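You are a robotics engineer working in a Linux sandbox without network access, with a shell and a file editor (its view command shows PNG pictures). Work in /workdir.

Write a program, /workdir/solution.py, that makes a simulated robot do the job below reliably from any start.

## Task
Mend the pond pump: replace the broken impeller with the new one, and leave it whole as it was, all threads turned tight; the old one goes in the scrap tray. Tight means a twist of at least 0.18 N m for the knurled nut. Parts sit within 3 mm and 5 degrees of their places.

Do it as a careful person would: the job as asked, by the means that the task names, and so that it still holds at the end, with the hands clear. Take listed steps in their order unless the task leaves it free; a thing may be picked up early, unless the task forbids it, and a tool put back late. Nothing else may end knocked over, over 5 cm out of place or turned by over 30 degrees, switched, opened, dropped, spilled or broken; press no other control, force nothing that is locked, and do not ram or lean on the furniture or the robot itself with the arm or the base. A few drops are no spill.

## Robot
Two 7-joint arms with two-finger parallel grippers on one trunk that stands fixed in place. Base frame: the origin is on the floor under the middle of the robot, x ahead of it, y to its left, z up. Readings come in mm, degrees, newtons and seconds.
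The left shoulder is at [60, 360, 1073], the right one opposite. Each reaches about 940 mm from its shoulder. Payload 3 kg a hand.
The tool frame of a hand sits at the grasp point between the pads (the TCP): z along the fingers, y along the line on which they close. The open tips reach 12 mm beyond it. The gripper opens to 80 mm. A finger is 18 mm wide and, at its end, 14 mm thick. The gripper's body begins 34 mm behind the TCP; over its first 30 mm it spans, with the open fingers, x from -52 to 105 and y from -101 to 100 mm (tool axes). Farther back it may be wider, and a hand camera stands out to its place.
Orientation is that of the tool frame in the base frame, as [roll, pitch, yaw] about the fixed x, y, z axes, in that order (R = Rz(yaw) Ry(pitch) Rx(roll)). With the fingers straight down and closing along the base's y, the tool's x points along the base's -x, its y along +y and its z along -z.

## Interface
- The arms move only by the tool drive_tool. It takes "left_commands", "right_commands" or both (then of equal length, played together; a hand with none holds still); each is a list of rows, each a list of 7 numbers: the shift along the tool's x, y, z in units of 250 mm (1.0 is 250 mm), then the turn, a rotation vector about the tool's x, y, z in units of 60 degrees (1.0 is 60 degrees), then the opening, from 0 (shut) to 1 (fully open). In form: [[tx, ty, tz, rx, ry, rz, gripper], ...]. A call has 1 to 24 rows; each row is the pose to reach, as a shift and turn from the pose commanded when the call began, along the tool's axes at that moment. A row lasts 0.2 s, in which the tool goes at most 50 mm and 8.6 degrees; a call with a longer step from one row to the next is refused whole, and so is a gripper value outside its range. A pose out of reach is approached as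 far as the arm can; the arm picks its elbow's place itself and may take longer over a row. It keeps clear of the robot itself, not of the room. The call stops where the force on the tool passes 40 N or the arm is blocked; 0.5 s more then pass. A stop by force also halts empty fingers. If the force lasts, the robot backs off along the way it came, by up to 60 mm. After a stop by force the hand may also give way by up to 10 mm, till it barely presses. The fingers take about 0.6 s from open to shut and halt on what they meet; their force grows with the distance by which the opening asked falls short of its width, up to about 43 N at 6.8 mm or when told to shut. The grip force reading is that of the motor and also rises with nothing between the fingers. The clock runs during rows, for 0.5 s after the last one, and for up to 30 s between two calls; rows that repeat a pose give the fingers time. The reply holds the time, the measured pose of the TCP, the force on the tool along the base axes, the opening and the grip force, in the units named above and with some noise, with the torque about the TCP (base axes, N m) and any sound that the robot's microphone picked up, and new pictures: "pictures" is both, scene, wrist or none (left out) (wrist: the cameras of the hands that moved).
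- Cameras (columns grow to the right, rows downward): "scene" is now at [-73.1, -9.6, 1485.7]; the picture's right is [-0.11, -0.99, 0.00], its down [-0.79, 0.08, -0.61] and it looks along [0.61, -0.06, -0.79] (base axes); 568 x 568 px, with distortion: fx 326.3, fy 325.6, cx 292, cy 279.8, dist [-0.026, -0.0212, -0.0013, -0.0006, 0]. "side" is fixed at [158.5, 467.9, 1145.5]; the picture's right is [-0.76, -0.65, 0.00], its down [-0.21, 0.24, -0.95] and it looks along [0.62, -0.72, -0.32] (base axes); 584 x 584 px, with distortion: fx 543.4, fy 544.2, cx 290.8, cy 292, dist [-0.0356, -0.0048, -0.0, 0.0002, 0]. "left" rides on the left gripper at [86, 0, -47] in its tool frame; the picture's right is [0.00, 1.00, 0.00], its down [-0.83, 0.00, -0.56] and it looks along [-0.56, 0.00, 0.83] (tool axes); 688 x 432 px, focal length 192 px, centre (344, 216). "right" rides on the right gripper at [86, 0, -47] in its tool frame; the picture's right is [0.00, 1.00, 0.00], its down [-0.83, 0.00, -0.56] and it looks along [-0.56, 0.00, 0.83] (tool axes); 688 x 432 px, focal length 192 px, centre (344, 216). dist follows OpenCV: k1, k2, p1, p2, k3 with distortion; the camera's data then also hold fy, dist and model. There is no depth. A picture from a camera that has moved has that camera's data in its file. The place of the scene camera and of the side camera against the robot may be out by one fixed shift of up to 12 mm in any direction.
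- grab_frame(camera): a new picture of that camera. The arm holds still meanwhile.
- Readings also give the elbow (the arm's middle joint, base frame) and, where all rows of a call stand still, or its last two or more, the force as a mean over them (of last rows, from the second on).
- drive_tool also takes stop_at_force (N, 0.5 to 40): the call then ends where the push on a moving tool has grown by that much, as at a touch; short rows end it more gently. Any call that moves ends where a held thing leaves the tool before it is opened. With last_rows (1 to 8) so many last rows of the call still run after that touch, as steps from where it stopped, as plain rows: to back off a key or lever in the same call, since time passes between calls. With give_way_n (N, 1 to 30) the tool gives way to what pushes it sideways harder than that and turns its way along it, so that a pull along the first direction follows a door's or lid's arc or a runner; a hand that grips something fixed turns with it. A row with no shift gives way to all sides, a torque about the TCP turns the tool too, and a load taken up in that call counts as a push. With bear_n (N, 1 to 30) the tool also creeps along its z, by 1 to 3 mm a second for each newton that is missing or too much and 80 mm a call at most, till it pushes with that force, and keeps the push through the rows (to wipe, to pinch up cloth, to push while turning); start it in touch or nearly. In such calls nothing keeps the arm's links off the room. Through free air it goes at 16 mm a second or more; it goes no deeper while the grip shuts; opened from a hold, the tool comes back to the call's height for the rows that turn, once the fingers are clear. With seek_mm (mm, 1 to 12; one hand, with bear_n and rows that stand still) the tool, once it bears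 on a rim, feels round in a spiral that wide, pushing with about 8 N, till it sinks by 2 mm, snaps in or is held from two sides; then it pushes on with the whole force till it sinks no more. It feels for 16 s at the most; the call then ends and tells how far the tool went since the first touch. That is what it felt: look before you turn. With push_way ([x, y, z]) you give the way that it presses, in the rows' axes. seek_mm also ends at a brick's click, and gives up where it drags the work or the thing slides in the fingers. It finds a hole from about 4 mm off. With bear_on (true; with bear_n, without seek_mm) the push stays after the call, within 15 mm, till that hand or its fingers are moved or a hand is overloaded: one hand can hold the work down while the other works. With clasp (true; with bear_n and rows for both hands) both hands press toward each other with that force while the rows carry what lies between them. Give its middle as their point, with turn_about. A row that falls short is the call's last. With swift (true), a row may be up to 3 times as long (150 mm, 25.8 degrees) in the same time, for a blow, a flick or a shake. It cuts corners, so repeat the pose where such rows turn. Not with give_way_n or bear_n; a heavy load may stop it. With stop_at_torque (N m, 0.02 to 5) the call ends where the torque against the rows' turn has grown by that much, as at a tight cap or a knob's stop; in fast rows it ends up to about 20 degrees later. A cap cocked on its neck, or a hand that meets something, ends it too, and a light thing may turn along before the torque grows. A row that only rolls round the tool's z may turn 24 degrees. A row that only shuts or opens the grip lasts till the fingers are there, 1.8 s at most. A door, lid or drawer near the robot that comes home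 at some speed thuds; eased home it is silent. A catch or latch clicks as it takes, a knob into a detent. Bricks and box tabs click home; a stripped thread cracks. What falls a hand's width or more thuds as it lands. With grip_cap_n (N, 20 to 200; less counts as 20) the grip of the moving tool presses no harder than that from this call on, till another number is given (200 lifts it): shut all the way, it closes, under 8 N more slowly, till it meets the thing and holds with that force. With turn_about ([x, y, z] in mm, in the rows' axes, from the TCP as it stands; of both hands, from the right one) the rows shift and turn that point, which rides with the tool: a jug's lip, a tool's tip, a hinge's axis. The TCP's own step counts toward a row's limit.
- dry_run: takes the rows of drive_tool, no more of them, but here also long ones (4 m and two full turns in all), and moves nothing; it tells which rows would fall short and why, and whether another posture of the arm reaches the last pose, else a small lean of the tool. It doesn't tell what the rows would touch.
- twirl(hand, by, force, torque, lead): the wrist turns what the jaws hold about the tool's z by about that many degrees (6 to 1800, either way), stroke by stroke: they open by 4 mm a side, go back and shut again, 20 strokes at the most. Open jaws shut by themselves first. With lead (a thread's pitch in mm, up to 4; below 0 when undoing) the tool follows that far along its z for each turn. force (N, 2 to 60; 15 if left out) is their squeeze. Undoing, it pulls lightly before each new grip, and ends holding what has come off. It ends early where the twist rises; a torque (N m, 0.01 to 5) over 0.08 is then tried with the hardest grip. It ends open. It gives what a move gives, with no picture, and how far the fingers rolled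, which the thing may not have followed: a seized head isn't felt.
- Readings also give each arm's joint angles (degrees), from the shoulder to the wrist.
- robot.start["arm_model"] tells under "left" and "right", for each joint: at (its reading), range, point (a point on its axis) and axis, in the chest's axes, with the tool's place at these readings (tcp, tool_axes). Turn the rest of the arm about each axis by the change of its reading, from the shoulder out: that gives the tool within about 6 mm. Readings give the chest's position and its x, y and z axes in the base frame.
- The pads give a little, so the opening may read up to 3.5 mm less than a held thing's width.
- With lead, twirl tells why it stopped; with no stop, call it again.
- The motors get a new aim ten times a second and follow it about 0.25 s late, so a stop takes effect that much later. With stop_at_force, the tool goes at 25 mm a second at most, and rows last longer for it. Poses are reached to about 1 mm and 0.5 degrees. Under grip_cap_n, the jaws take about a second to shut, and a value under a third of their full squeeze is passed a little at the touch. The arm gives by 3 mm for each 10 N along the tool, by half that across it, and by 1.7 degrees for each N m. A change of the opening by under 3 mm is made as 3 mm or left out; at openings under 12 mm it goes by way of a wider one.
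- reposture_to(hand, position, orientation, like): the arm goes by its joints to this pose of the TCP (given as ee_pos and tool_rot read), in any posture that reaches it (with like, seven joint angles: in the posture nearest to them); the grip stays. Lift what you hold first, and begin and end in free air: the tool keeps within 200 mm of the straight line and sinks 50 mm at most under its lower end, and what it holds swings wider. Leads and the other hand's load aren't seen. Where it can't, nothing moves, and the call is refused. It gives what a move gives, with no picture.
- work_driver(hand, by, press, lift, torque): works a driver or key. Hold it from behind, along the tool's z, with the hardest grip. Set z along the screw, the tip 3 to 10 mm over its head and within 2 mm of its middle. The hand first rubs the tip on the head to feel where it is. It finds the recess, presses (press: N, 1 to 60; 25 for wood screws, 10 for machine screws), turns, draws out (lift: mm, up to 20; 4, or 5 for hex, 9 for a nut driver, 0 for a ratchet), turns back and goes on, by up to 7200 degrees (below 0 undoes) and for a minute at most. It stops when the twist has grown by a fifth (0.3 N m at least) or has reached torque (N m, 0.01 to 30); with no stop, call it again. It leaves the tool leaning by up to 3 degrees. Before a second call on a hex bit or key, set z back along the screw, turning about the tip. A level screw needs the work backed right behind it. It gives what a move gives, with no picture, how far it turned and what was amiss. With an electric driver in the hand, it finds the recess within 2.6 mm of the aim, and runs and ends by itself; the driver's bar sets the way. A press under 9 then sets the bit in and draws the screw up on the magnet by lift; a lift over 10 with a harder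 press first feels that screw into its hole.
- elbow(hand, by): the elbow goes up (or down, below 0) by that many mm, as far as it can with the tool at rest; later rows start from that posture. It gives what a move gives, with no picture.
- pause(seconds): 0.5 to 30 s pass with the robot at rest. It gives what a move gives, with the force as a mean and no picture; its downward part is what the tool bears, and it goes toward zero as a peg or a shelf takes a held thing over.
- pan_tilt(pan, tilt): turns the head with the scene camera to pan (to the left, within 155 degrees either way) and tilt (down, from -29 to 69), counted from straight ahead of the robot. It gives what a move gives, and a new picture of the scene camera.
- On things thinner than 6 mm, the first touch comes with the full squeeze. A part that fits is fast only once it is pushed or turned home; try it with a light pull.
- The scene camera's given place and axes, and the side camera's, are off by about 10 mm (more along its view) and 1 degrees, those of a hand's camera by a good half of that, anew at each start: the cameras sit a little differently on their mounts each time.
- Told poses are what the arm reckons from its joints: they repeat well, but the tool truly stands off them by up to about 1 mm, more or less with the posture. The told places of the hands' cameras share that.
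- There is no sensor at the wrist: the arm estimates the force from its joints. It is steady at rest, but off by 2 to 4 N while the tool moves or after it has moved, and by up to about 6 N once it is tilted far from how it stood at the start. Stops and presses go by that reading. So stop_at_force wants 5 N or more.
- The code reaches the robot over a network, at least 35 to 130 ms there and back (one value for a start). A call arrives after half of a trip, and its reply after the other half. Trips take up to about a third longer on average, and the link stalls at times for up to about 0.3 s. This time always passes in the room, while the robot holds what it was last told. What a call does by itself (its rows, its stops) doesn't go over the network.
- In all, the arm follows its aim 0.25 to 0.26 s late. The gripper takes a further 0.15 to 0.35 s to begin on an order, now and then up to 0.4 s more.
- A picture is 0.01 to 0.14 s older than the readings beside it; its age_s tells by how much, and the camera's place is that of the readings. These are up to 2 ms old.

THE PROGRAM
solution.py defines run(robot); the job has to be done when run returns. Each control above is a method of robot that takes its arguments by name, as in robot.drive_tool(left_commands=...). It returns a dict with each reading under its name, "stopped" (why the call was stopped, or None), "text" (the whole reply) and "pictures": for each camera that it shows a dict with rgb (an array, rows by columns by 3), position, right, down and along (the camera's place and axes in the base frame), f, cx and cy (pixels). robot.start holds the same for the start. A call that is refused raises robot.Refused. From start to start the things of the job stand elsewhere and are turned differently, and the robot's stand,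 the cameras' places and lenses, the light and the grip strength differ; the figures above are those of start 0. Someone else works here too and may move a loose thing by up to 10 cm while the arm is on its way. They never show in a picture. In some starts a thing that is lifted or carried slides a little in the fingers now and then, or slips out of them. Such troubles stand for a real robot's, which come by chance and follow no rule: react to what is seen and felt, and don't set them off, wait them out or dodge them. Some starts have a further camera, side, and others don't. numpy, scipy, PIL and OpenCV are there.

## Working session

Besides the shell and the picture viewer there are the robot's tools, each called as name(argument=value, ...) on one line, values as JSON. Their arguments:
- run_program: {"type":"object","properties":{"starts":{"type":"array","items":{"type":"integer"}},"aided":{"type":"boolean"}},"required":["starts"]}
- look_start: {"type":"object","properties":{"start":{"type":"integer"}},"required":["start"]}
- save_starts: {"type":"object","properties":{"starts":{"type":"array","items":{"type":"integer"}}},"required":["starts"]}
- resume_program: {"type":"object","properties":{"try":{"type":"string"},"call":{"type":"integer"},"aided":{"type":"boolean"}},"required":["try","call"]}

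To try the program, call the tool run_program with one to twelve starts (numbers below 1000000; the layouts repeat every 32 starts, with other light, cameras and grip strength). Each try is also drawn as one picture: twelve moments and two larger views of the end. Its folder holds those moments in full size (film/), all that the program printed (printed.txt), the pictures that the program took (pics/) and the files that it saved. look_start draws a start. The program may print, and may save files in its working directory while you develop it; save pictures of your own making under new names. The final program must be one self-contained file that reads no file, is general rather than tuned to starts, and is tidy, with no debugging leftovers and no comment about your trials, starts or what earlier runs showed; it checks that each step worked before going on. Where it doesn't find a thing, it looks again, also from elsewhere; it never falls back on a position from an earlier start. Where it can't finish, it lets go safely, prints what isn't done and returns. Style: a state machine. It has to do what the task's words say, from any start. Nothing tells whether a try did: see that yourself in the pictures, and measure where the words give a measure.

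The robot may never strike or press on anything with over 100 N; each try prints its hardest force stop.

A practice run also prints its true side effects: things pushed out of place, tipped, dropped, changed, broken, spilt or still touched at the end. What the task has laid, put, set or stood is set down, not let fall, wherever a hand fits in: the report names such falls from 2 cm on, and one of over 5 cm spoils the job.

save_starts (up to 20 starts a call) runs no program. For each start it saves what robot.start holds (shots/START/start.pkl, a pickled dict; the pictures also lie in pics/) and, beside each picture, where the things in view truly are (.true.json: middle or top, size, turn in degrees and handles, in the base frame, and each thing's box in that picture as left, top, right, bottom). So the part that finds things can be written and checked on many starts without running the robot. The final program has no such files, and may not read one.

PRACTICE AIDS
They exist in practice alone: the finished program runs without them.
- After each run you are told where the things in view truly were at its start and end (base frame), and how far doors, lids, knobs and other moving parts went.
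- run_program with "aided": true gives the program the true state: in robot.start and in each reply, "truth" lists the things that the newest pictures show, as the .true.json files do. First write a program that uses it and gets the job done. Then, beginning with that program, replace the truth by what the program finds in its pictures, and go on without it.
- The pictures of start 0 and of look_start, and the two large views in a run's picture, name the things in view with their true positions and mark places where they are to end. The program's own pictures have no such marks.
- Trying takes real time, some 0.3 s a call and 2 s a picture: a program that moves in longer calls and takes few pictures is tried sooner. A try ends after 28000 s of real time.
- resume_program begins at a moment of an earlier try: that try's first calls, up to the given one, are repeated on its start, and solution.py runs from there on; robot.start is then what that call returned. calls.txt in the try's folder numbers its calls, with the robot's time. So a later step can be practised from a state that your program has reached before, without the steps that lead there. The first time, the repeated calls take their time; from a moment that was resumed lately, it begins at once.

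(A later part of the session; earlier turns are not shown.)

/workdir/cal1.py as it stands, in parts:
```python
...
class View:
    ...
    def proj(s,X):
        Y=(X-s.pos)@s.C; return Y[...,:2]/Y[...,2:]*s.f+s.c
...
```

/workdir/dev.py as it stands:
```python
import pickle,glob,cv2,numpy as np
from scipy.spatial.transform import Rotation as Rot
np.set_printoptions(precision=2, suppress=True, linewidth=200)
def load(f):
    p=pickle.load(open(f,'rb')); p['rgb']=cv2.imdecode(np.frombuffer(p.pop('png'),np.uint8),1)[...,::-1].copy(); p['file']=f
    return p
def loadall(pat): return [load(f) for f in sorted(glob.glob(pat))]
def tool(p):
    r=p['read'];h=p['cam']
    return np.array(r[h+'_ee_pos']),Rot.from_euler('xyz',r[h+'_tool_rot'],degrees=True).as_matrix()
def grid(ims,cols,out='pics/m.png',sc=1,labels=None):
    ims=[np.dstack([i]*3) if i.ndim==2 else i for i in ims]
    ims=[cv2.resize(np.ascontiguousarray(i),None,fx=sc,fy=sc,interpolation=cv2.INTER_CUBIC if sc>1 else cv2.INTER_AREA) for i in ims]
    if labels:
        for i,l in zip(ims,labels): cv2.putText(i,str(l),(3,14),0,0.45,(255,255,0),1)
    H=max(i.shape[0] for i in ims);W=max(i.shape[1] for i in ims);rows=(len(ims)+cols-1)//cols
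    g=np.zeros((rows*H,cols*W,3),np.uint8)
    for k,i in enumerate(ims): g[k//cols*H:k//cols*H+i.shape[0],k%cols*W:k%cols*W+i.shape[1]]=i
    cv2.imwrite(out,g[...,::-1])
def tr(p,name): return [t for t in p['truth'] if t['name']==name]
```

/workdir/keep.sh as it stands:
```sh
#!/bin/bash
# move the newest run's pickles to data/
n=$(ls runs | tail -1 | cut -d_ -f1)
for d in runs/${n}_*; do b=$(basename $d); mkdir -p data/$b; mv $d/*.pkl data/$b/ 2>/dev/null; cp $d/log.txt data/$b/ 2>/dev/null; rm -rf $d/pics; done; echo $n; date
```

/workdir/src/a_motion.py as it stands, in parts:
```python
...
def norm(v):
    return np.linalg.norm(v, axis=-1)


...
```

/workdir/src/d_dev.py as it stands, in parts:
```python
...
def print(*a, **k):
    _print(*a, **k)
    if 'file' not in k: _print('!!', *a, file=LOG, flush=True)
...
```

```bash
cd /workdir && ./keep.sh; cat data/015_start13/log.txt | cut -c1-150
```

```text
015
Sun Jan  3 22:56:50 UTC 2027
start t 551.5 aim [747.7 128.6 834.7  36.1] err [ 0.  0.  0. -0.  0.  0.] F [-1.8  4.4  0.3] Tz -0.07 gap 25.1 gf 33.9 q7 51.3
begin hand 36 nut 170.0 pump -79.0 T -0.07 e -0.0 gap 25.1 gf 33.9 
pre hand -24 nut 110.0 pump -79.0 T -0.12 e 0.2 gap 25.1 gf 33.8 
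step hand -27 nut 106.0 pump -79.0 T -0.03 e -0.1 gap 25.1 gf 34.9 
step hand -30 nut 103.0 pump -79.0 T 0.01 e 0.2 gap 25.1 gf 33.9 
step hand -33 nut 101.0 pump -79.0 T -0.09 e 0.3 gap 25.1 gf 33.7 
step hand -36 nut 97.0 pump -79.0 T 0.02 e 0.1 gap 25.1 gf 33.5 
step hand -39 nut 94.0 pump -79.0 T -0.05 e 0.2 gap 25.1 gf 34.0 
step hand -42 nut 91.0 pump -79.0 T 0.02 e 0.2 gap 25.1 gf 34.2 
step hand -45 nut 88.0 pump -79.0 T -0.08 e 0.1 gap 25.1 gf 33.7 
step hand -48 nut 85.0 pump -79.0 T -0.09 e 0.2 gap 25.1 gf 33.9 
step hand -51 nut 82.0 pump -79.0 T -0.03 e 0.0 gap 25.1 gf 33.7 
step hand -54 nut 79.0 pump -79.0 T -0.13 e -0.1 gap 25.1 gf 33.8 
step hand -57 nut 76.0 pump -79.0 T -0.04 e 0.2 gap 25.1 gf 33.8 
step hand -59 nut 73.0 pump -79.0 T -0.07 e 0.4 gap 25.1 gf 34.3 
step hand -63 nut 70.0 pump -79.0 T -0.14 e 0.2 gap 25.1 gf 34.3 
step hand -65 nut 67.0 pump -79.0 T -0.04 e 0.6 gap 25.1 gf 34.3 
step hand -69 nut 64.0 pump -79.0 T 0.1 e 0.3 gap 25.1 gf 33.7 
step hand -71 nut 61.0 pump -79.0 T -0.01 e 0.7 gap 25.1 gf 34.2 
step hand -74 nut 58.0 pump -79.0 T 0.11 e 0.6 gap 25.1 gf 33.5 
step hand -77 nut 56.0 pump -79.0 T 0.13 e 0.6 gap 25.1 gf 33.6 
step hand -80 nut 55.0 pump -79.0 T 0.24 e 0.7 gap 25.1 gf 34.0 
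step hand -83 nut 54.0 pump -79.0 T 0.15 e 0.9 gap 25.3 gf 34.2 
back hand -38 nut 86.0 pump -79.0 T -0.15 e 0.6 gap 24.5 gf 34.1 
stop 0.15 hand -55 nut 69.0 pump -79.0 T -0.07 e 0.0 gap 24.5 gf 34.2 S
back hand -10 nut 114.0 pump -79.0 T -0.01 e 0.3 gap 24.5 gf 34.4 
stop 0.15 hand -57 nut 67.0 pump -79.0 T -0.09 e 0.0 gap 24.5 gf 34.5 S
back hand -12 nut 112.0 pump -79.0 T -0.13 e 0.5 gap 24.5 gf 34.1 
stop 0.2 hand -70 nut 54.0 pump -79.0 T -0.19 e 0.0 gap 24.5 gf 33.9 S
back hand -24 nut 100.0 pump -79.0 T -0.12 e 0.8 gap 24.5 gf 34.2 
stop 0.2 hand -44 nut 80.0 pump -79.0 T -0.05 e 0.0 gap 24.5 gf 34.0 S
back hand 1 nut 125.0 pump -79.0 T 0.0 e 0.1 gap 24.5 gf 34.0 
stop 0.25 hand -68 nut 57.0 pump -79.0 T -0.3 e 0.0 gap 24.5 gf 34.1 S
back hand -22 nut 102.0 pump -79.0 T -0.09 e 0.8 gap 24.5 gf 34.4 
stop 0.25 hand -59 nut 65.0 pump -79.0 T -0.06 e 0.0 gap 24.5 gf 33.9 S
back hand -13 nut 111.0 pump -79.0 T -0.12 e 0.4 gap 24.5 gf 34.4 
stop 0.3 hand -63 nut 61.0 pump -79.0 T -0.22 e 0.0 gap 24.5 gf 34.0 S
back hand -18 nut 106.0 pump -79.0 T -0.2 e 0.7 gap 24.5 gf 34.1 
stop 0.3 hand -75 nut 51.0 pump -79.0 T -0.09 e -0.0 gap 24.5 gf 33.6 S
back hand -30 nut 95.0 pump -79.0 T -0.06 e 0.5 gap 24.5 gf 34.1 
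stop 0.35 hand -75 nut 51.0 pump -79.0 T -0.03 e 0.0 gap 24.5 gf 34.0 S
back hand -29 nut 95.0 pump -79.0 T -0.09 e 0.4 gap 24.5 gf 34.0 
stop 0.35 hand -77 nut 48.0 pump -79.0 T -0.3 e 0.0 gap 24.5 gf 33.9 S
back hand 81 nut 115.0 pump -79.0 T -0.18 e 0.3 gap 24.5 gf 34.6 
rate 3 hand 10 nut 47.0 pump -79.0 T 0.27 e 1.2 gap 24.5 gf 34.2 
rate 3 hand -63 nut 45.0 pump -79.0 T 0.14 e 0.6 gap 25.3 gf 33.8 
rate 3 hand -135 nut 44.0 pump -79.0 T -0.03 e 0.3 gap 24.9 gf 34.0 
back hand 81 nut 113.0 pump -79.0 T -0.17 e 0.2 gap 24.5 gf 34.0 
rate 8 hand 9 nut 46.0 pump -79.0 T 0.39 e 1.0 gap 24.7 gf 33.8 
rate 8 hand -63 nut 44.0 pump -79.0 T 0.21 e 0.5 gap 25.3 gf 34.5 
rate 8 hand -135 nut 44.0 pump -79.0 T -0.12 e 0.2 gap 24.9 gf 33.5 
back hand 81 nut 114.0 pump -80.0 T -0.1 e 0.2 gap 24.5 gf 34.0 
rate 24 hand 9 nut 46.0 pump -80.0 T 0.24 e 0.6 gap 24.7 gf 34.2 
rate 24 hand -63 nut 44.0 pump -80.0 T 0.17 e 0.3 gap 25.3 gf 34.3 
rate 24 hand -135 nut 43.0 pump -80.0 T -0.09 e 0.2 gap 24.9 gf 34.0 
back hand 81 nut 113.0 pump -80.0 T -0.02 e 0.7 gap 24.5 gf 33.6 
rate 24 hand 9 nut 46.0 pump -80.0 T 0.29 e 0.9 gap 24.7 gf 33.8 
rate 24 hand -63 nut 44.0 pump -80.0 T 0.06 e 0.5 gap 25.3 gf 34.1 
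rate 24 hand -136 nut 43.0 pump -80.0 T -0.15 e 0.1 gap 24.9 gf 34.3 
jerk hand -119 nut 44.0 pump -80.0 T 0.11 e 1.0 gap 25.1 gf 33.3 
jerk hand -115 nut 43.0 pump -80.0 T 0.39 e 1.0 gap 24.7 gf 33.8 
jerk hand -112 nut 42.0 pump -79.0 T 0.05 e 0.5 gap 24.7 gf 33.9 
jerk hand -108 nut 43.0 pump -79.0 T -0.08 e 0.3 gap 24.7 gf 34.3 
jerk hand -104 nut 43.0 pump -79.0 T -0.05 e 0.1 gap 25.1 gf 33.8 
jerk hand -100 nut 43.0 pump -79.0 T 0.02 e 0.4 gap 25.1 gf 33.8 
jerk hand -95 nut 43.0 pump -79.0 T 0.07 e 0.7 gap 25.3 gf 33.7 
jerk hand -91 nut 43.0 pump -79.0 T 0.19 e 0.7 gap 25.1 gf 33.4 
```

```bash
cd /workdir && ls data/014_start13 | tr '\n' ' '; echo; for d in data/01[34]*; do echo -n "$d:$(ls $d | wc -l) "; done; cat cal1.py; python3 -c "
from dev import *
P=loadall('data/014_start13/v*.pkl')
print({k:(v if k not in ('rgb','read') else '') for k,v in P[12].items()})
grid([p['rgb'] for p in P[:12]],3,labels=[p['file'][-20:]+p['tag'] for p in P[:12]],sc=0.9)"
```

```text
log.txt v001_survey.pkl v002_survey.pkl v003_survey.pkl v004_survey.pkl v005_survey.pkl v006_survey.pkl v007_survey.pkl v008_survey.pkl v009_cage_off.pkl v010_pump_near.pkl v011_nuts_off.pkl v012_nuts_off.pkl v013_nuts_off.pkl v014_nuts_off.pkl v015_nuts_off.pkl v016_nuts_off.pkl v017_cover_off.pkl v018_cover_off.pkl v019_old_out.pkl v020_old_out.pkl v021_old_out.pkl v022_old_out.pkl v023_old_out.pkl v024_old_out.pkl v025_old_out.pkl v026_old_out.pkl v027_old_out.pkl v028_old_out.pkl v029_new_in.pkl v030_new_in.pkl v031_new_in.pkl v032_cover_on.pkl v033_cover_on.pkl v034_cover_on.pkl v035_nuts_on.pkl v036_nuts_on.pkl v037_nuts_on.pkl v038_nuts_on.pkl v039_nuts_on.pkl v040_nuts_on.pkl v041_nuts_on.pkl v042_nuts_on.pkl v043_nuts_on.pkl v044_nuts_on.pkl v045_nuts_on.pkl v046_nuts_on.pkl v047_nuts_on.pkl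 v048_nuts_on.pkl v049_nuts_on.pkl v050_nuts_on.pkl v051_pump_back.pkl v052_cage_on.pkl v053_cage_on.pkl 
data/013_start0:24 data/013_start2:15 data/013_start24:24 data/013_start5:15 data/014_start0:28 data/014_start1:57 data/014_start13:54 data/014_start2:28 data/014_start22:42 data/014_start24:42 data/014_start26:52 data/014_start3:41 data/014_start4:52 data/014_start5:29 data/014_start7:67 data/014_start9:63 from dev import *
from scipy.optimize import least_squares
from scipy.ndimage import map_coordinates, gaussian_filter1d
class View:
    def __init__(s,p,mount=None):
        s.p=p; s.rgb=p['rgb'].astype(np.float32); s.pos0=np.array(p['position'],float)
        s.C0=Rot.from_matrix(np.stack([p['right'],p['down'],p['along']],1)).as_matrix(); s.f=p['f']; s.c=np.array([p['cx'],p['cy']])+OFF
        s.set(np.zeros(6) if mount is None else mount)
    def set(s,m): s.pos=s.pos0+s.C0@m[:3]; s.C=s.C0@Rot.from_rotvec(np.radians(m[3:6])).as_matrix()
    def proj(s,X):
        Y=(X-s.pos)@s.C; return Y[...,:2]/Y[...,2:]*s.f+s.c
    def ray(s,uv): return np.concatenate([(uv-s.c)/s.f,np.ones(uv.shape[:-1]+(1,))],-1)@s.C.T
    def hit(s,uv,z):
        d=s.ray(uv); return s.pos+d*((z-s.pos[2])/d[...,2])[...,None]
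    def top(s,c,z,half,res):
        g=np.arange(-half,half+res/2,res); X=np.stack([c[0]-g[:,None]+0*g[None],c[1]-g[None]+0*g[:,None],np.full((len(g),len(g)),z)],-1)
        uv=s.proj(X).astype(np.float32); return cv2.remap(s.p['rgb'],uv[...,0],uv[...,1],cv2.INTER_CUBIC)
OFF=-0.5
def rim(v,c,r,w):
    a=np.radians(np.arange(0,360,2.)); n=np.stack([np.cos(a),np.sin(a),0*a],1); P=c+r*n
    ok=((v.pos-P)*n).sum(1)<-2
    uv=v.proj(P); t=np.roll(uv,-1,0)-np.roll(uv,1,0); N=np.stack([t[:,1],-t[:,0]],1); N/=np.linalg.norm(N,axis=1)[:,None]
    N*=np.sign(((v.proj(P+n)-uv)*N).sum(1))[:,None]
    g=v.rgb[...,1]-(v.rgb[...,0]+v.rgb[...,2])/2
    s=np.arange(-w-3,w+3.01,0.25); S=uv[:,None]+N[:,None]*s[None,:,None]
    pr=map_coordinates(g,[S[...,1],S[...,0]],order=1,mode='nearest'); d=-gaussian_filter1d(pr,4,axis=1,order=1)
    k=d[:,12:-12].argmax(1)+12; i=np.arange(len(a)); y0,y1,y2=d[i,k-1],d[i,k],d[i,k+1]
    off=s[k]+0.25*np.clip((y0-y2)/(2*(y0-2*y1+y2)-1e-9),-1,1)
    ok&=(y1>0.8)&(uv[:,1]>3)&(uv[:,1]<330)
    return (uv+N*off[:,None])[ok]
def res_circle(v,uv,c,r):
    X=v.hit(uv,c[2]); d=X-c; q=np.linalg.norm(d,axis=1); n=d/q[:,None]
    P=c+r*n; a=v.proj(P); t=v.proj(P+np.cross(n,[0,0,1]))-a; N=np.stack([t[:,1],-t[:,0]],1); N/=np.linalg.norm(N,axis=1)[:,None]
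    N*=np.sign(((v.proj(P+n)-a)*N).sum(1))[:,None]
    return ((uv-a)*N).sum(1)
def calib(P,c0,verbose=True,fixr=None):
    V=[View(p) for p in P]; x=np.r_[np.zeros(6),c0,69.,0]
    for w in (25,12,5,3):
        for v in V: v.set(x[:6])
        E=[rim(v,x[6:9],x[9],w) for v in V]
        def f(x):
            for v in V: v.set(x[:6])
            return np.r_[np.concatenate([res_circle(v,e,x[6:9],x[9])-x[10] for v,e in zip(V,E)]),x[:3]/5*.3,x[3:6]/.6*.3,x[10]*2]
        x=least_squares(f,x,loss='soft_l1' if w>5 else 'cauchy',f_scale=0.5).x
    r=f(x)
    if verbose: print('mount',x[:6],'c',x[6:9],'err',x[6:8]-c0[:2],'r %.2f b %.2f'%(x[9],x[10]),'mad %.2f'%np.median(abs(r)))
    return x
if __name__=='__main__':
    out={}
    for s in [1,2,3,6,22,25]:
        P=loadall(f'data/006_start{s}/*cal*'); c0=np.r_[tr(P[0],'strainer cage')[0]['centre'][:2],855]
        print(s); out[s]=calib(P,c0); calib([P[i] for i in (0,1,2,5,6)],c0)
    pickle.dump(out,open('data/cal006.pkl','wb'))
{'position': array([631.4, 127.7, 932.7]), 'right': array([ 0.38,  0.93, -0.  ]), 'down': array([ 0.77, -0.31,  0.56]), 'along': array([ 0.52, -0.21, -0.83]), 'f': 191.5, 'cx': 344.0, 'cy': 216.0, 'age_s': 0.042, 'cam': 'left', 'tag': 'nuts_off.look_at_pump.look_over.travel.look', 'truth': [{'name': 'pump housing', 'centre': [726.0, 91.0, 783.0], 'size': [154.0, 169.0, 87.0], 'yaw': -80.0, 'tilt': 0, 'foot_top_z': [740.0, 827.0]}, {'name': 'new impeller', 'centre': [707.0, 270.0, 774.0], 'size': [46.0, 46.0, 68.0], 'yaw': -64.0, 'tilt': 0, 'foot_top_z': [740.0, 808.0]}, {'name': 'pump cover', 'centre': [710.0, 95.0, 826.0], 'size': [128.0, 128.0, 32.0], 'yaw': -80.0, 'tilt': 0, 'foot_top_z': [810.0, 842.0]}, {'name': 'knurled nut', 'centre': [719.0, 45.0, 824.0], 'size': [26.0, 26.0, 17.0], 'yaw': -80.0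, 'tilt': 0, 'foot_top_z': [816.0, 833.0]}, {'name': 'knurled nut', 'centre': [640.0, -124.0, 748.0], 'size': [26.0, 26.0, 17.0], 'yaw': -57.0, 'tilt': 0, 'foot_top_z': [740.0, 757.0]}, {'name': 'knurled nut', 'centre': [662.0, 112.0, 824.0], 'size': [26.0, 26.0, 17.0], 'yaw': -80.0, 'tilt': 0, 'foot_top_z': [816.0, 833.0]}, {'name': 'strainer cage', 'centre': [713.0, 404.0, 777.0], 'size': [139.0, 138.0, 75.0], 'yaw': -54.0, 'tilt': 0, 'foot_top_z': [740.0, 815.0]}, {'name': 'broken impeller', 'centre': [710.0, 95.0, 796.0], 'size': [46.0, 46.0, 68.0], 'yaw': -80.0, 'tilt': 0, 'foot_top_z': [762.0, 830.0]}, {'name': 'scrap tray', 'top': [849.0, -148.0, 744.0], 'size': [120.0, 100.0], 'yaw': -93.0}, {'name': 'scrap tray', 'centre': [849.0, -148.0, 755.0], 'size': [130.0, 110.0, 30.0], 'yaw': -93.0, 'tilt': 0, 'foot_top_z': [740.0, 770.0]}, {'name': 'parts board', 'centre': [873.0, 381.0, 753.0], 'size': [80.0, 80.0, 26.0], 'yaw': -93.0, 'tilt': 0, 'foot_top_z': [740.0, 766.0]}, {'name': 'leaflet', 'centre': [1073.0, 110.0, 873.0], 'size': [420.0, 193.0, 265.0], 'yaw': -86.0, 'tilt': 0, 'foot_top_z': [740.0, 1005.0]}], 'mount': array([0., 0., 0., 0., 0., 0.]), 'call': 73, 'read': '', 'held': None, 'parts': [{'name': 'strainer cage', 'where': 'table', 'xy': array([712.35, 404.58]), 'foot': 740.0, 'turn': -80.0, 'spot': None}, {'name': 'pump cover', 'where': 'pump', 'xy': array([710.05,  95.05]), 'foot': 810.0, 'turn': 40.0, 'spot': array([816., 244.])}, {'name': 'knurled nut', 'where': 'table', 'xy': array([ 640.35, -123.66]), 'foot': 740.0, 'turn': -80.0, 'spot': None}, {'name': 'knurled nut', 'where': 'pump', 'xy': array([662.12, 112.49]), 'foot': 816.0, 'turn': 40.0, 'spot': array([648., -60.])}, {'name': 'knurled nut', 'where': 'pump', 'xy': array([718.9 ,  44.82]), 'foot':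 816.0, 'turn': 40.0, 'spot': array([816., 492.])}, {'name': 'broken impeller', 'where': 'pump', 'xy': array([710.05,  95.05]), 'foot': 762.0, 'turn': 40.0, 'spot': array([696., -68.])}, {'name': 'new impeller', 'where': 'table', 'xy': array([707., 270.]), 'foot': 740.0, 'turn': 0.0, 'spot': None}], 'pump': array([710.05,  95.05]), 'stud_turn': 40.0, 'target': 2, 'rgb': '', 'file': 'data/014_start13/v013_nuts_off.pkl'}
```

View /workdir/pics/m.png

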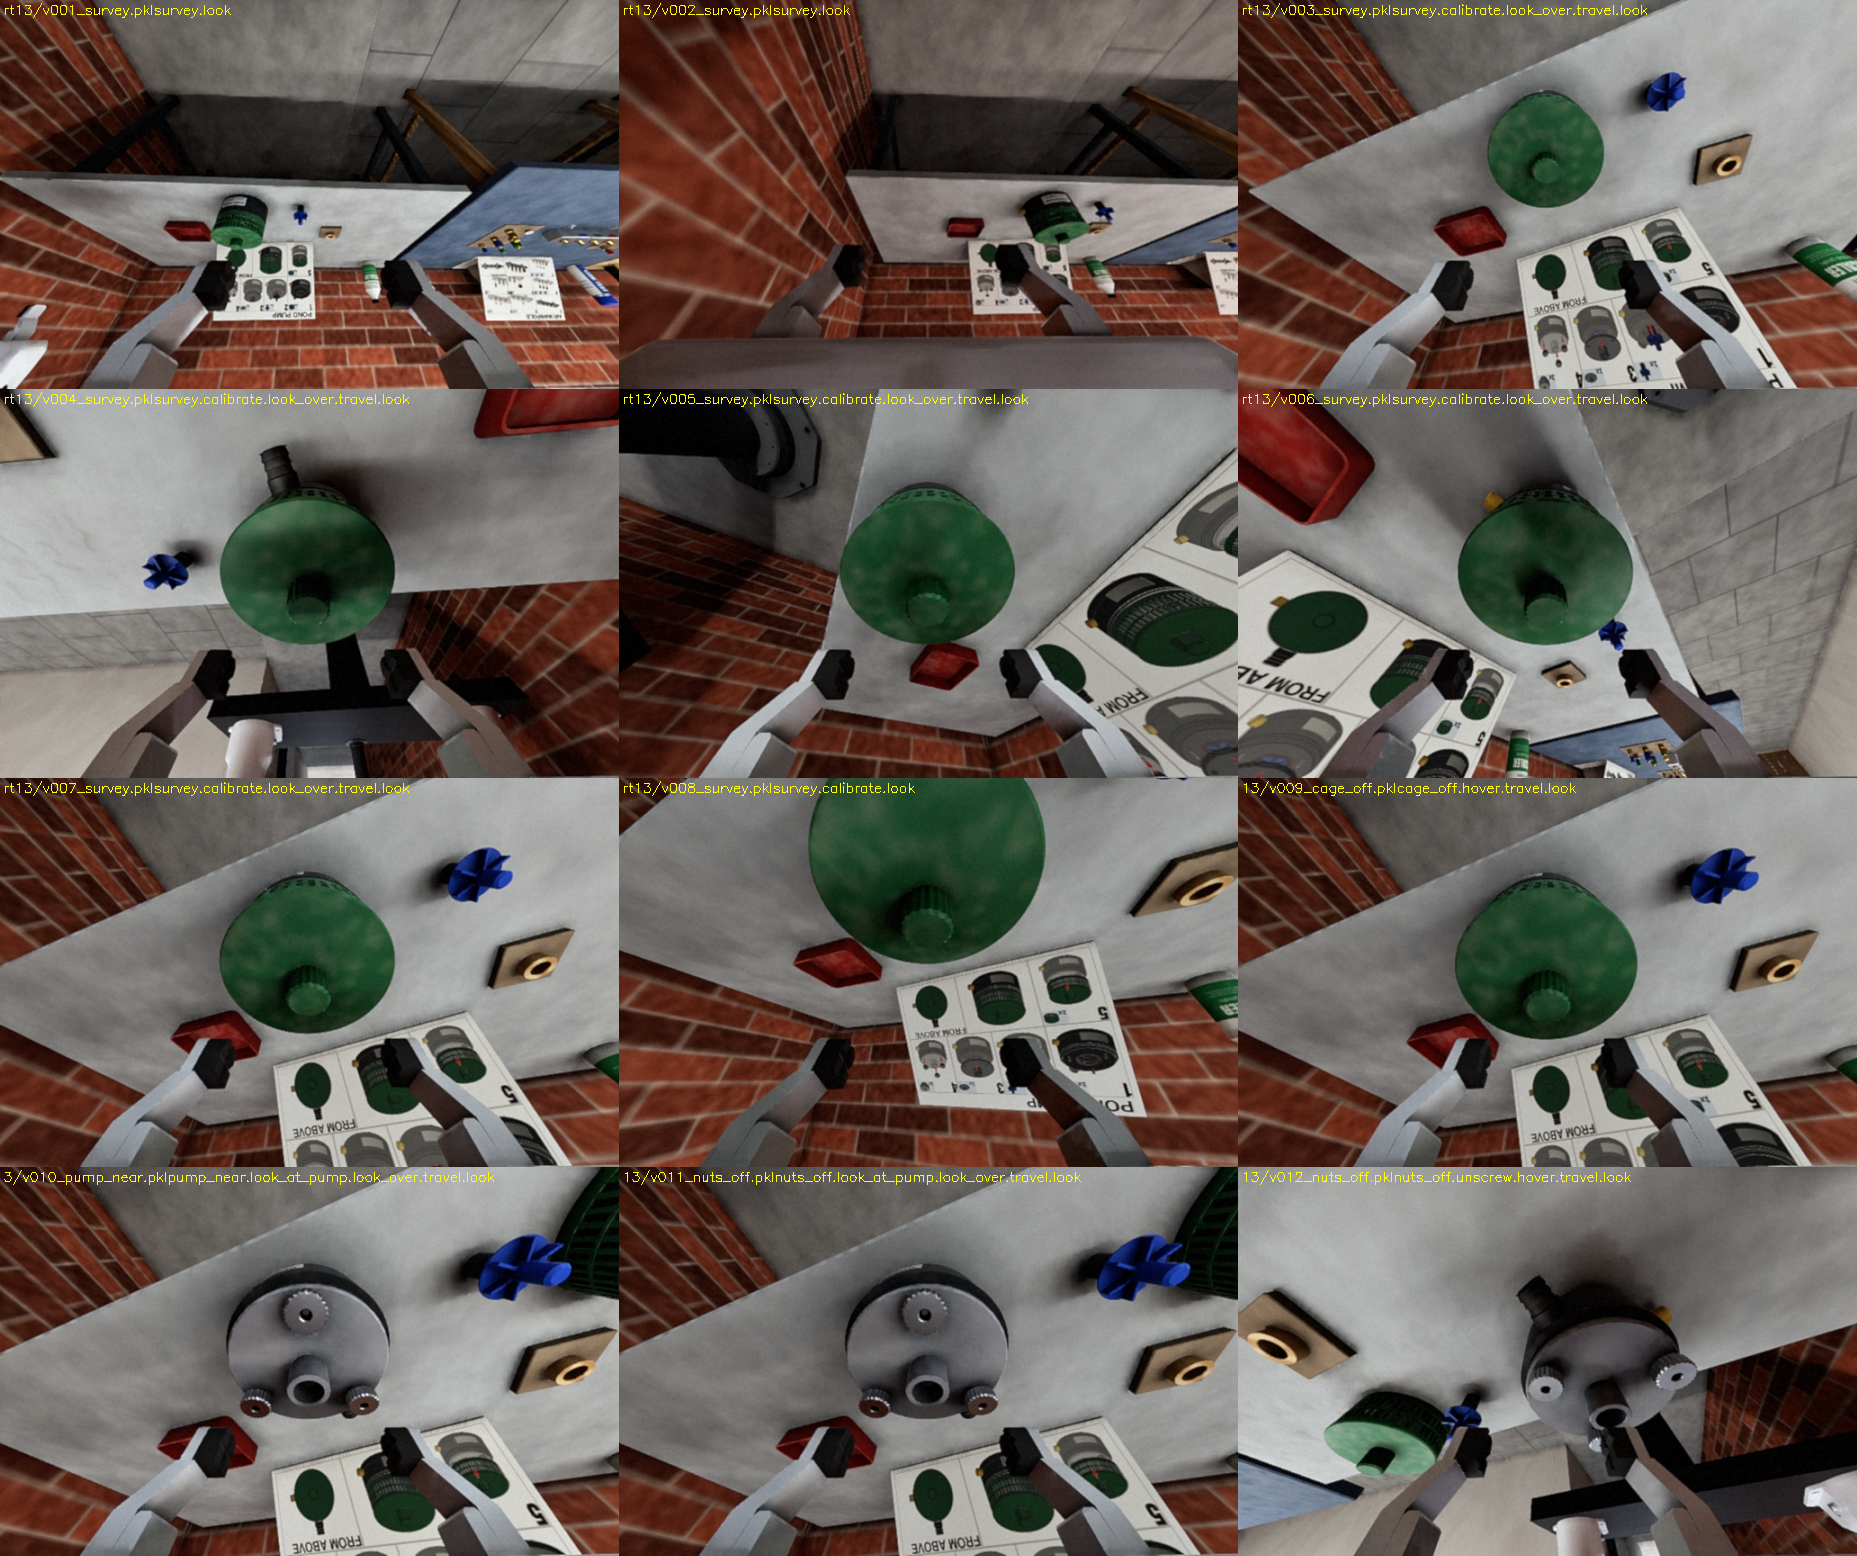

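```bash
cd /workdir && python3 -c "
from dev import *
P=loadall('data/014_start13/v*.pkl')
I=[17,19,20,28,30,31,32,33,34,35,36,37,38,52,53]
grid([P[i-1]['rgb'][20:380,110:580] for i in I],4,labels=[str(i)+P[i-1]['tag'] for i in I],sc=1)"
```

```text
(no output)
```

View /workdir/pics/m.png

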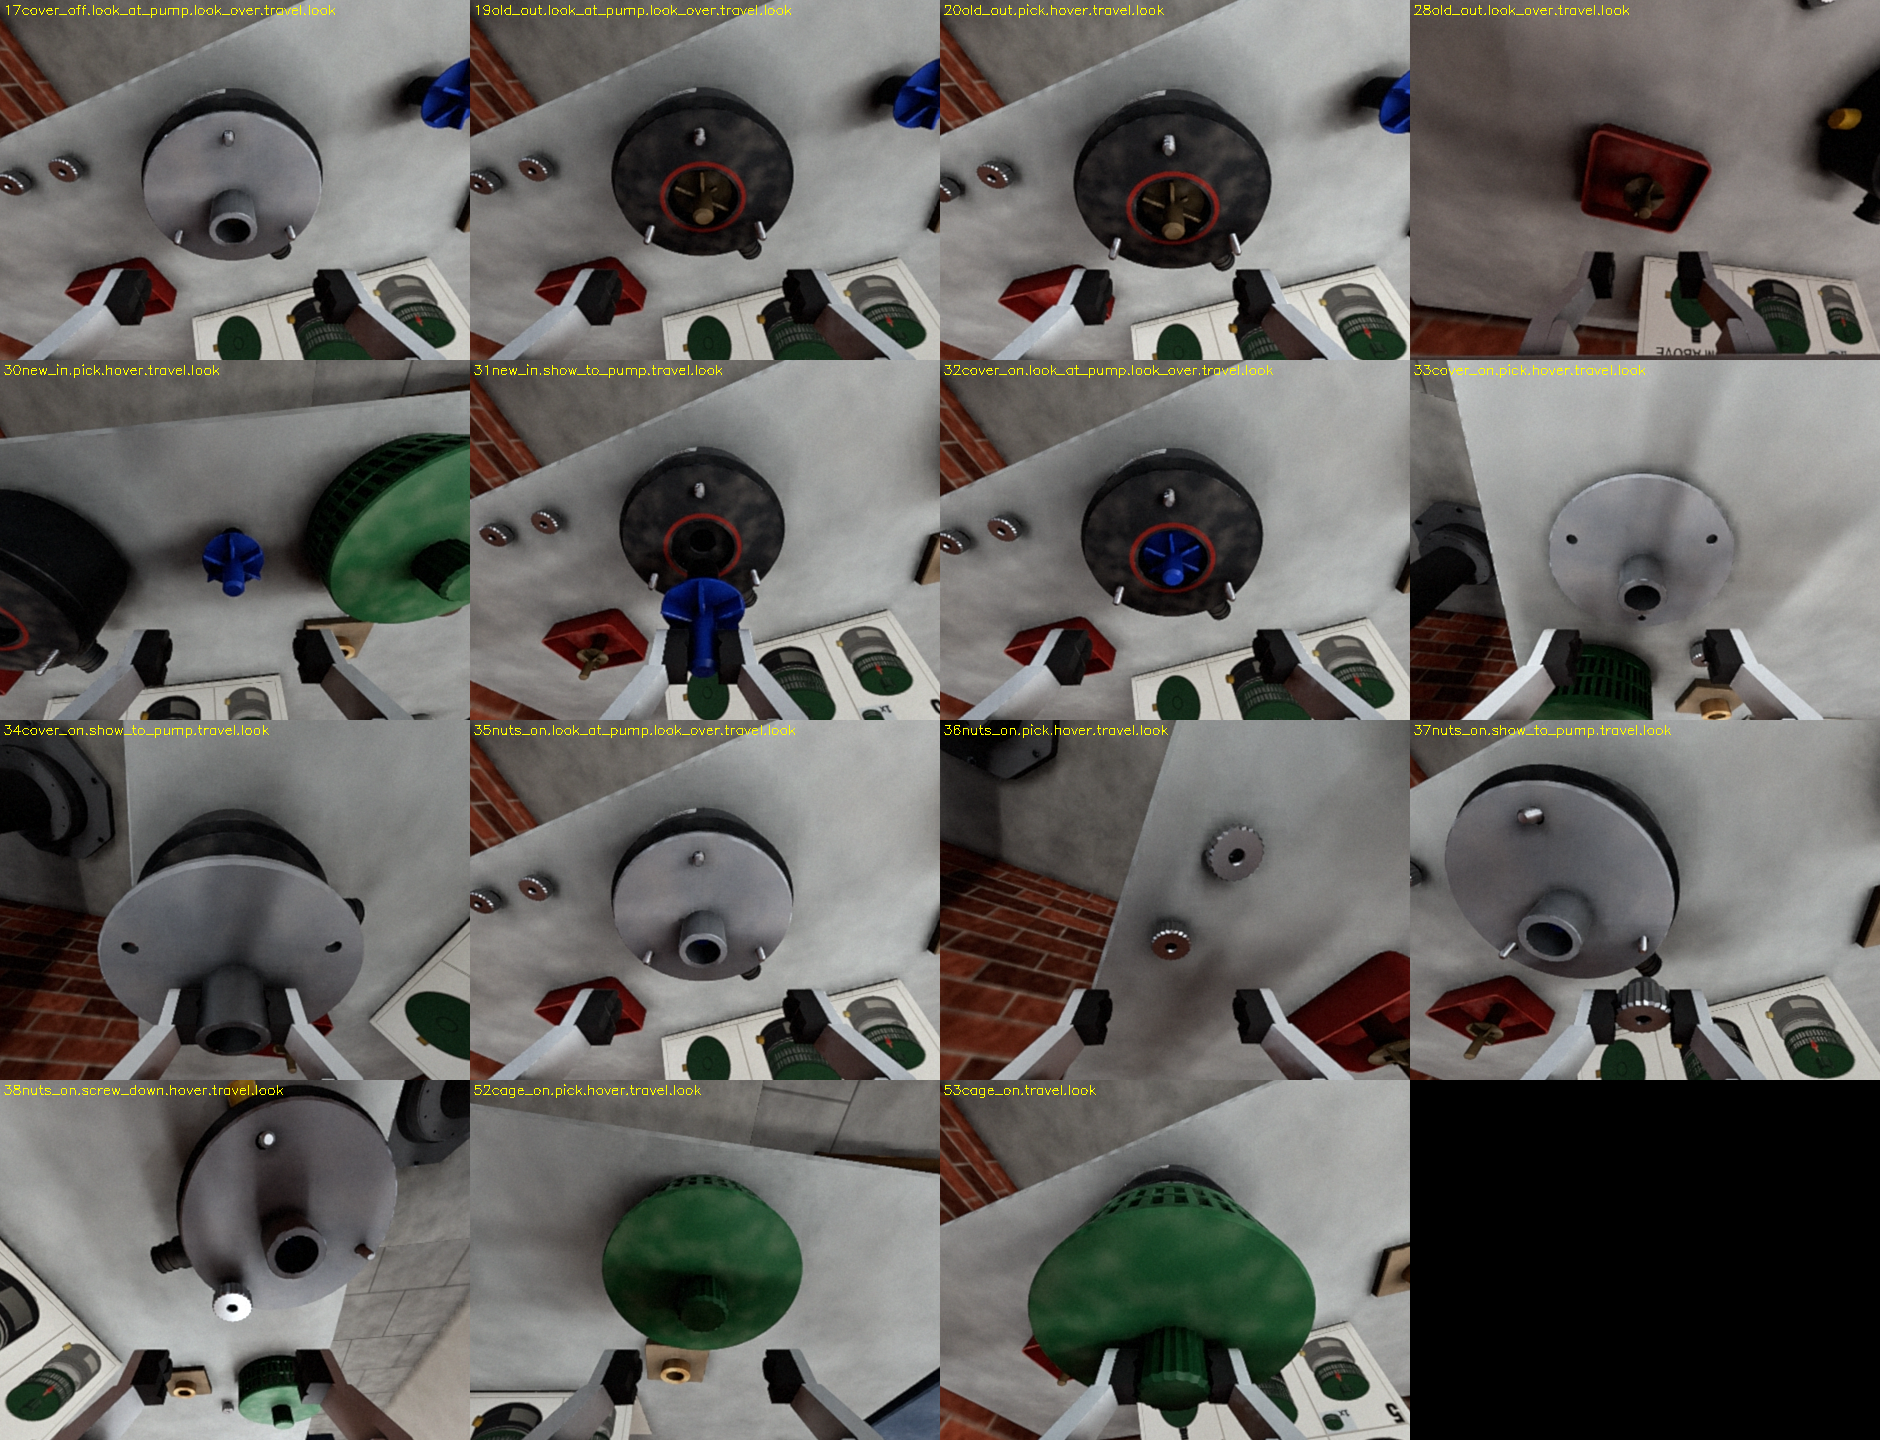

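```bash
cd /workdir && cat > zoom.py <<'E'
from dev import *
import cal1
def crop(p,c,half,mount=None,size=300):
    v=cal1.View(p,mount); c=np.array(c,float); d=c-v.pos; d/=np.linalg.norm(d)
    r=np.cross(d,[0,0,1.]); r/=np.linalg.norm(r); u=np.cross(d,r)
    g=np.linspace(-half,half,size); X=c+g[None,:,None]*r+g[:,None,None]*u
    uv=v.proj(X).astype(np.float32); im=cv2.remap(p['rgb'],uv[...,0],uv[...,1],cv2.INTER_CUBIC)
    return (255*(im/255.)**0.7).astype(np.uint8)
E
python3 -c "
from zoom import *
ims=[]
for s,name,h in ((2,'knurled nut',28),(3,'new impeller',50),(5,'broken impeller',50)):
    P=loadall(f'data/014_start{s}/v*.pkl')[-6:]
    t=[t for p in P for t in tr(p,name) if t['tilt']>12][-1]; print(t)
    ims+=[crop(p,t['centre'],h) for p in P]
P=loadall('data/014_start13/v*.pkl')
for i,name,h in ((37,'knurled nut',22),(36,'knurled nut',22),(31,'new impeller',45),(34,'pump cover',70),(33,'pump cover',70),(53,'strainer cage',80),(30,'strainer cage',90),(30,'pump housing',100),(20,'broken impeller',60),(31,'pump housing',80),(38,'pump cover',70),(33,'strainer cage',90)):
    p=P[i-1]; t=min(tr(p,name),key=lambda t:np.linalg.norm(np.array(t['centre'])-tool(p)[0])); ims.append(crop(p,t['centre'],h))
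grid(ims,6)"
```

```text
{'name': 'knurled nut', 'centre': [678.0, -246.0, 753.0], 'size': [26.0, 26.0, 17.0], 'yaw': -68.0, 'tilt': 90, 'foot_top_z': [735.0, 771.0]}
{'name': 'new impeller', 'centre': [794.0, 29.0, 761.0], 'size': [46.0, 46.0, 68.0], 'yaw': 173.0, 'tilt': 70, 'foot_top_z': [720.0, 803.0]}
{'name': 'broken impeller', 'centre': [792.0, 67.0, 765.0], 'size': [46.0, 46.0, 68.0], 'yaw': -178.0, 'tilt': 70, 'foot_top_z': [725.0, 806.0]}
```

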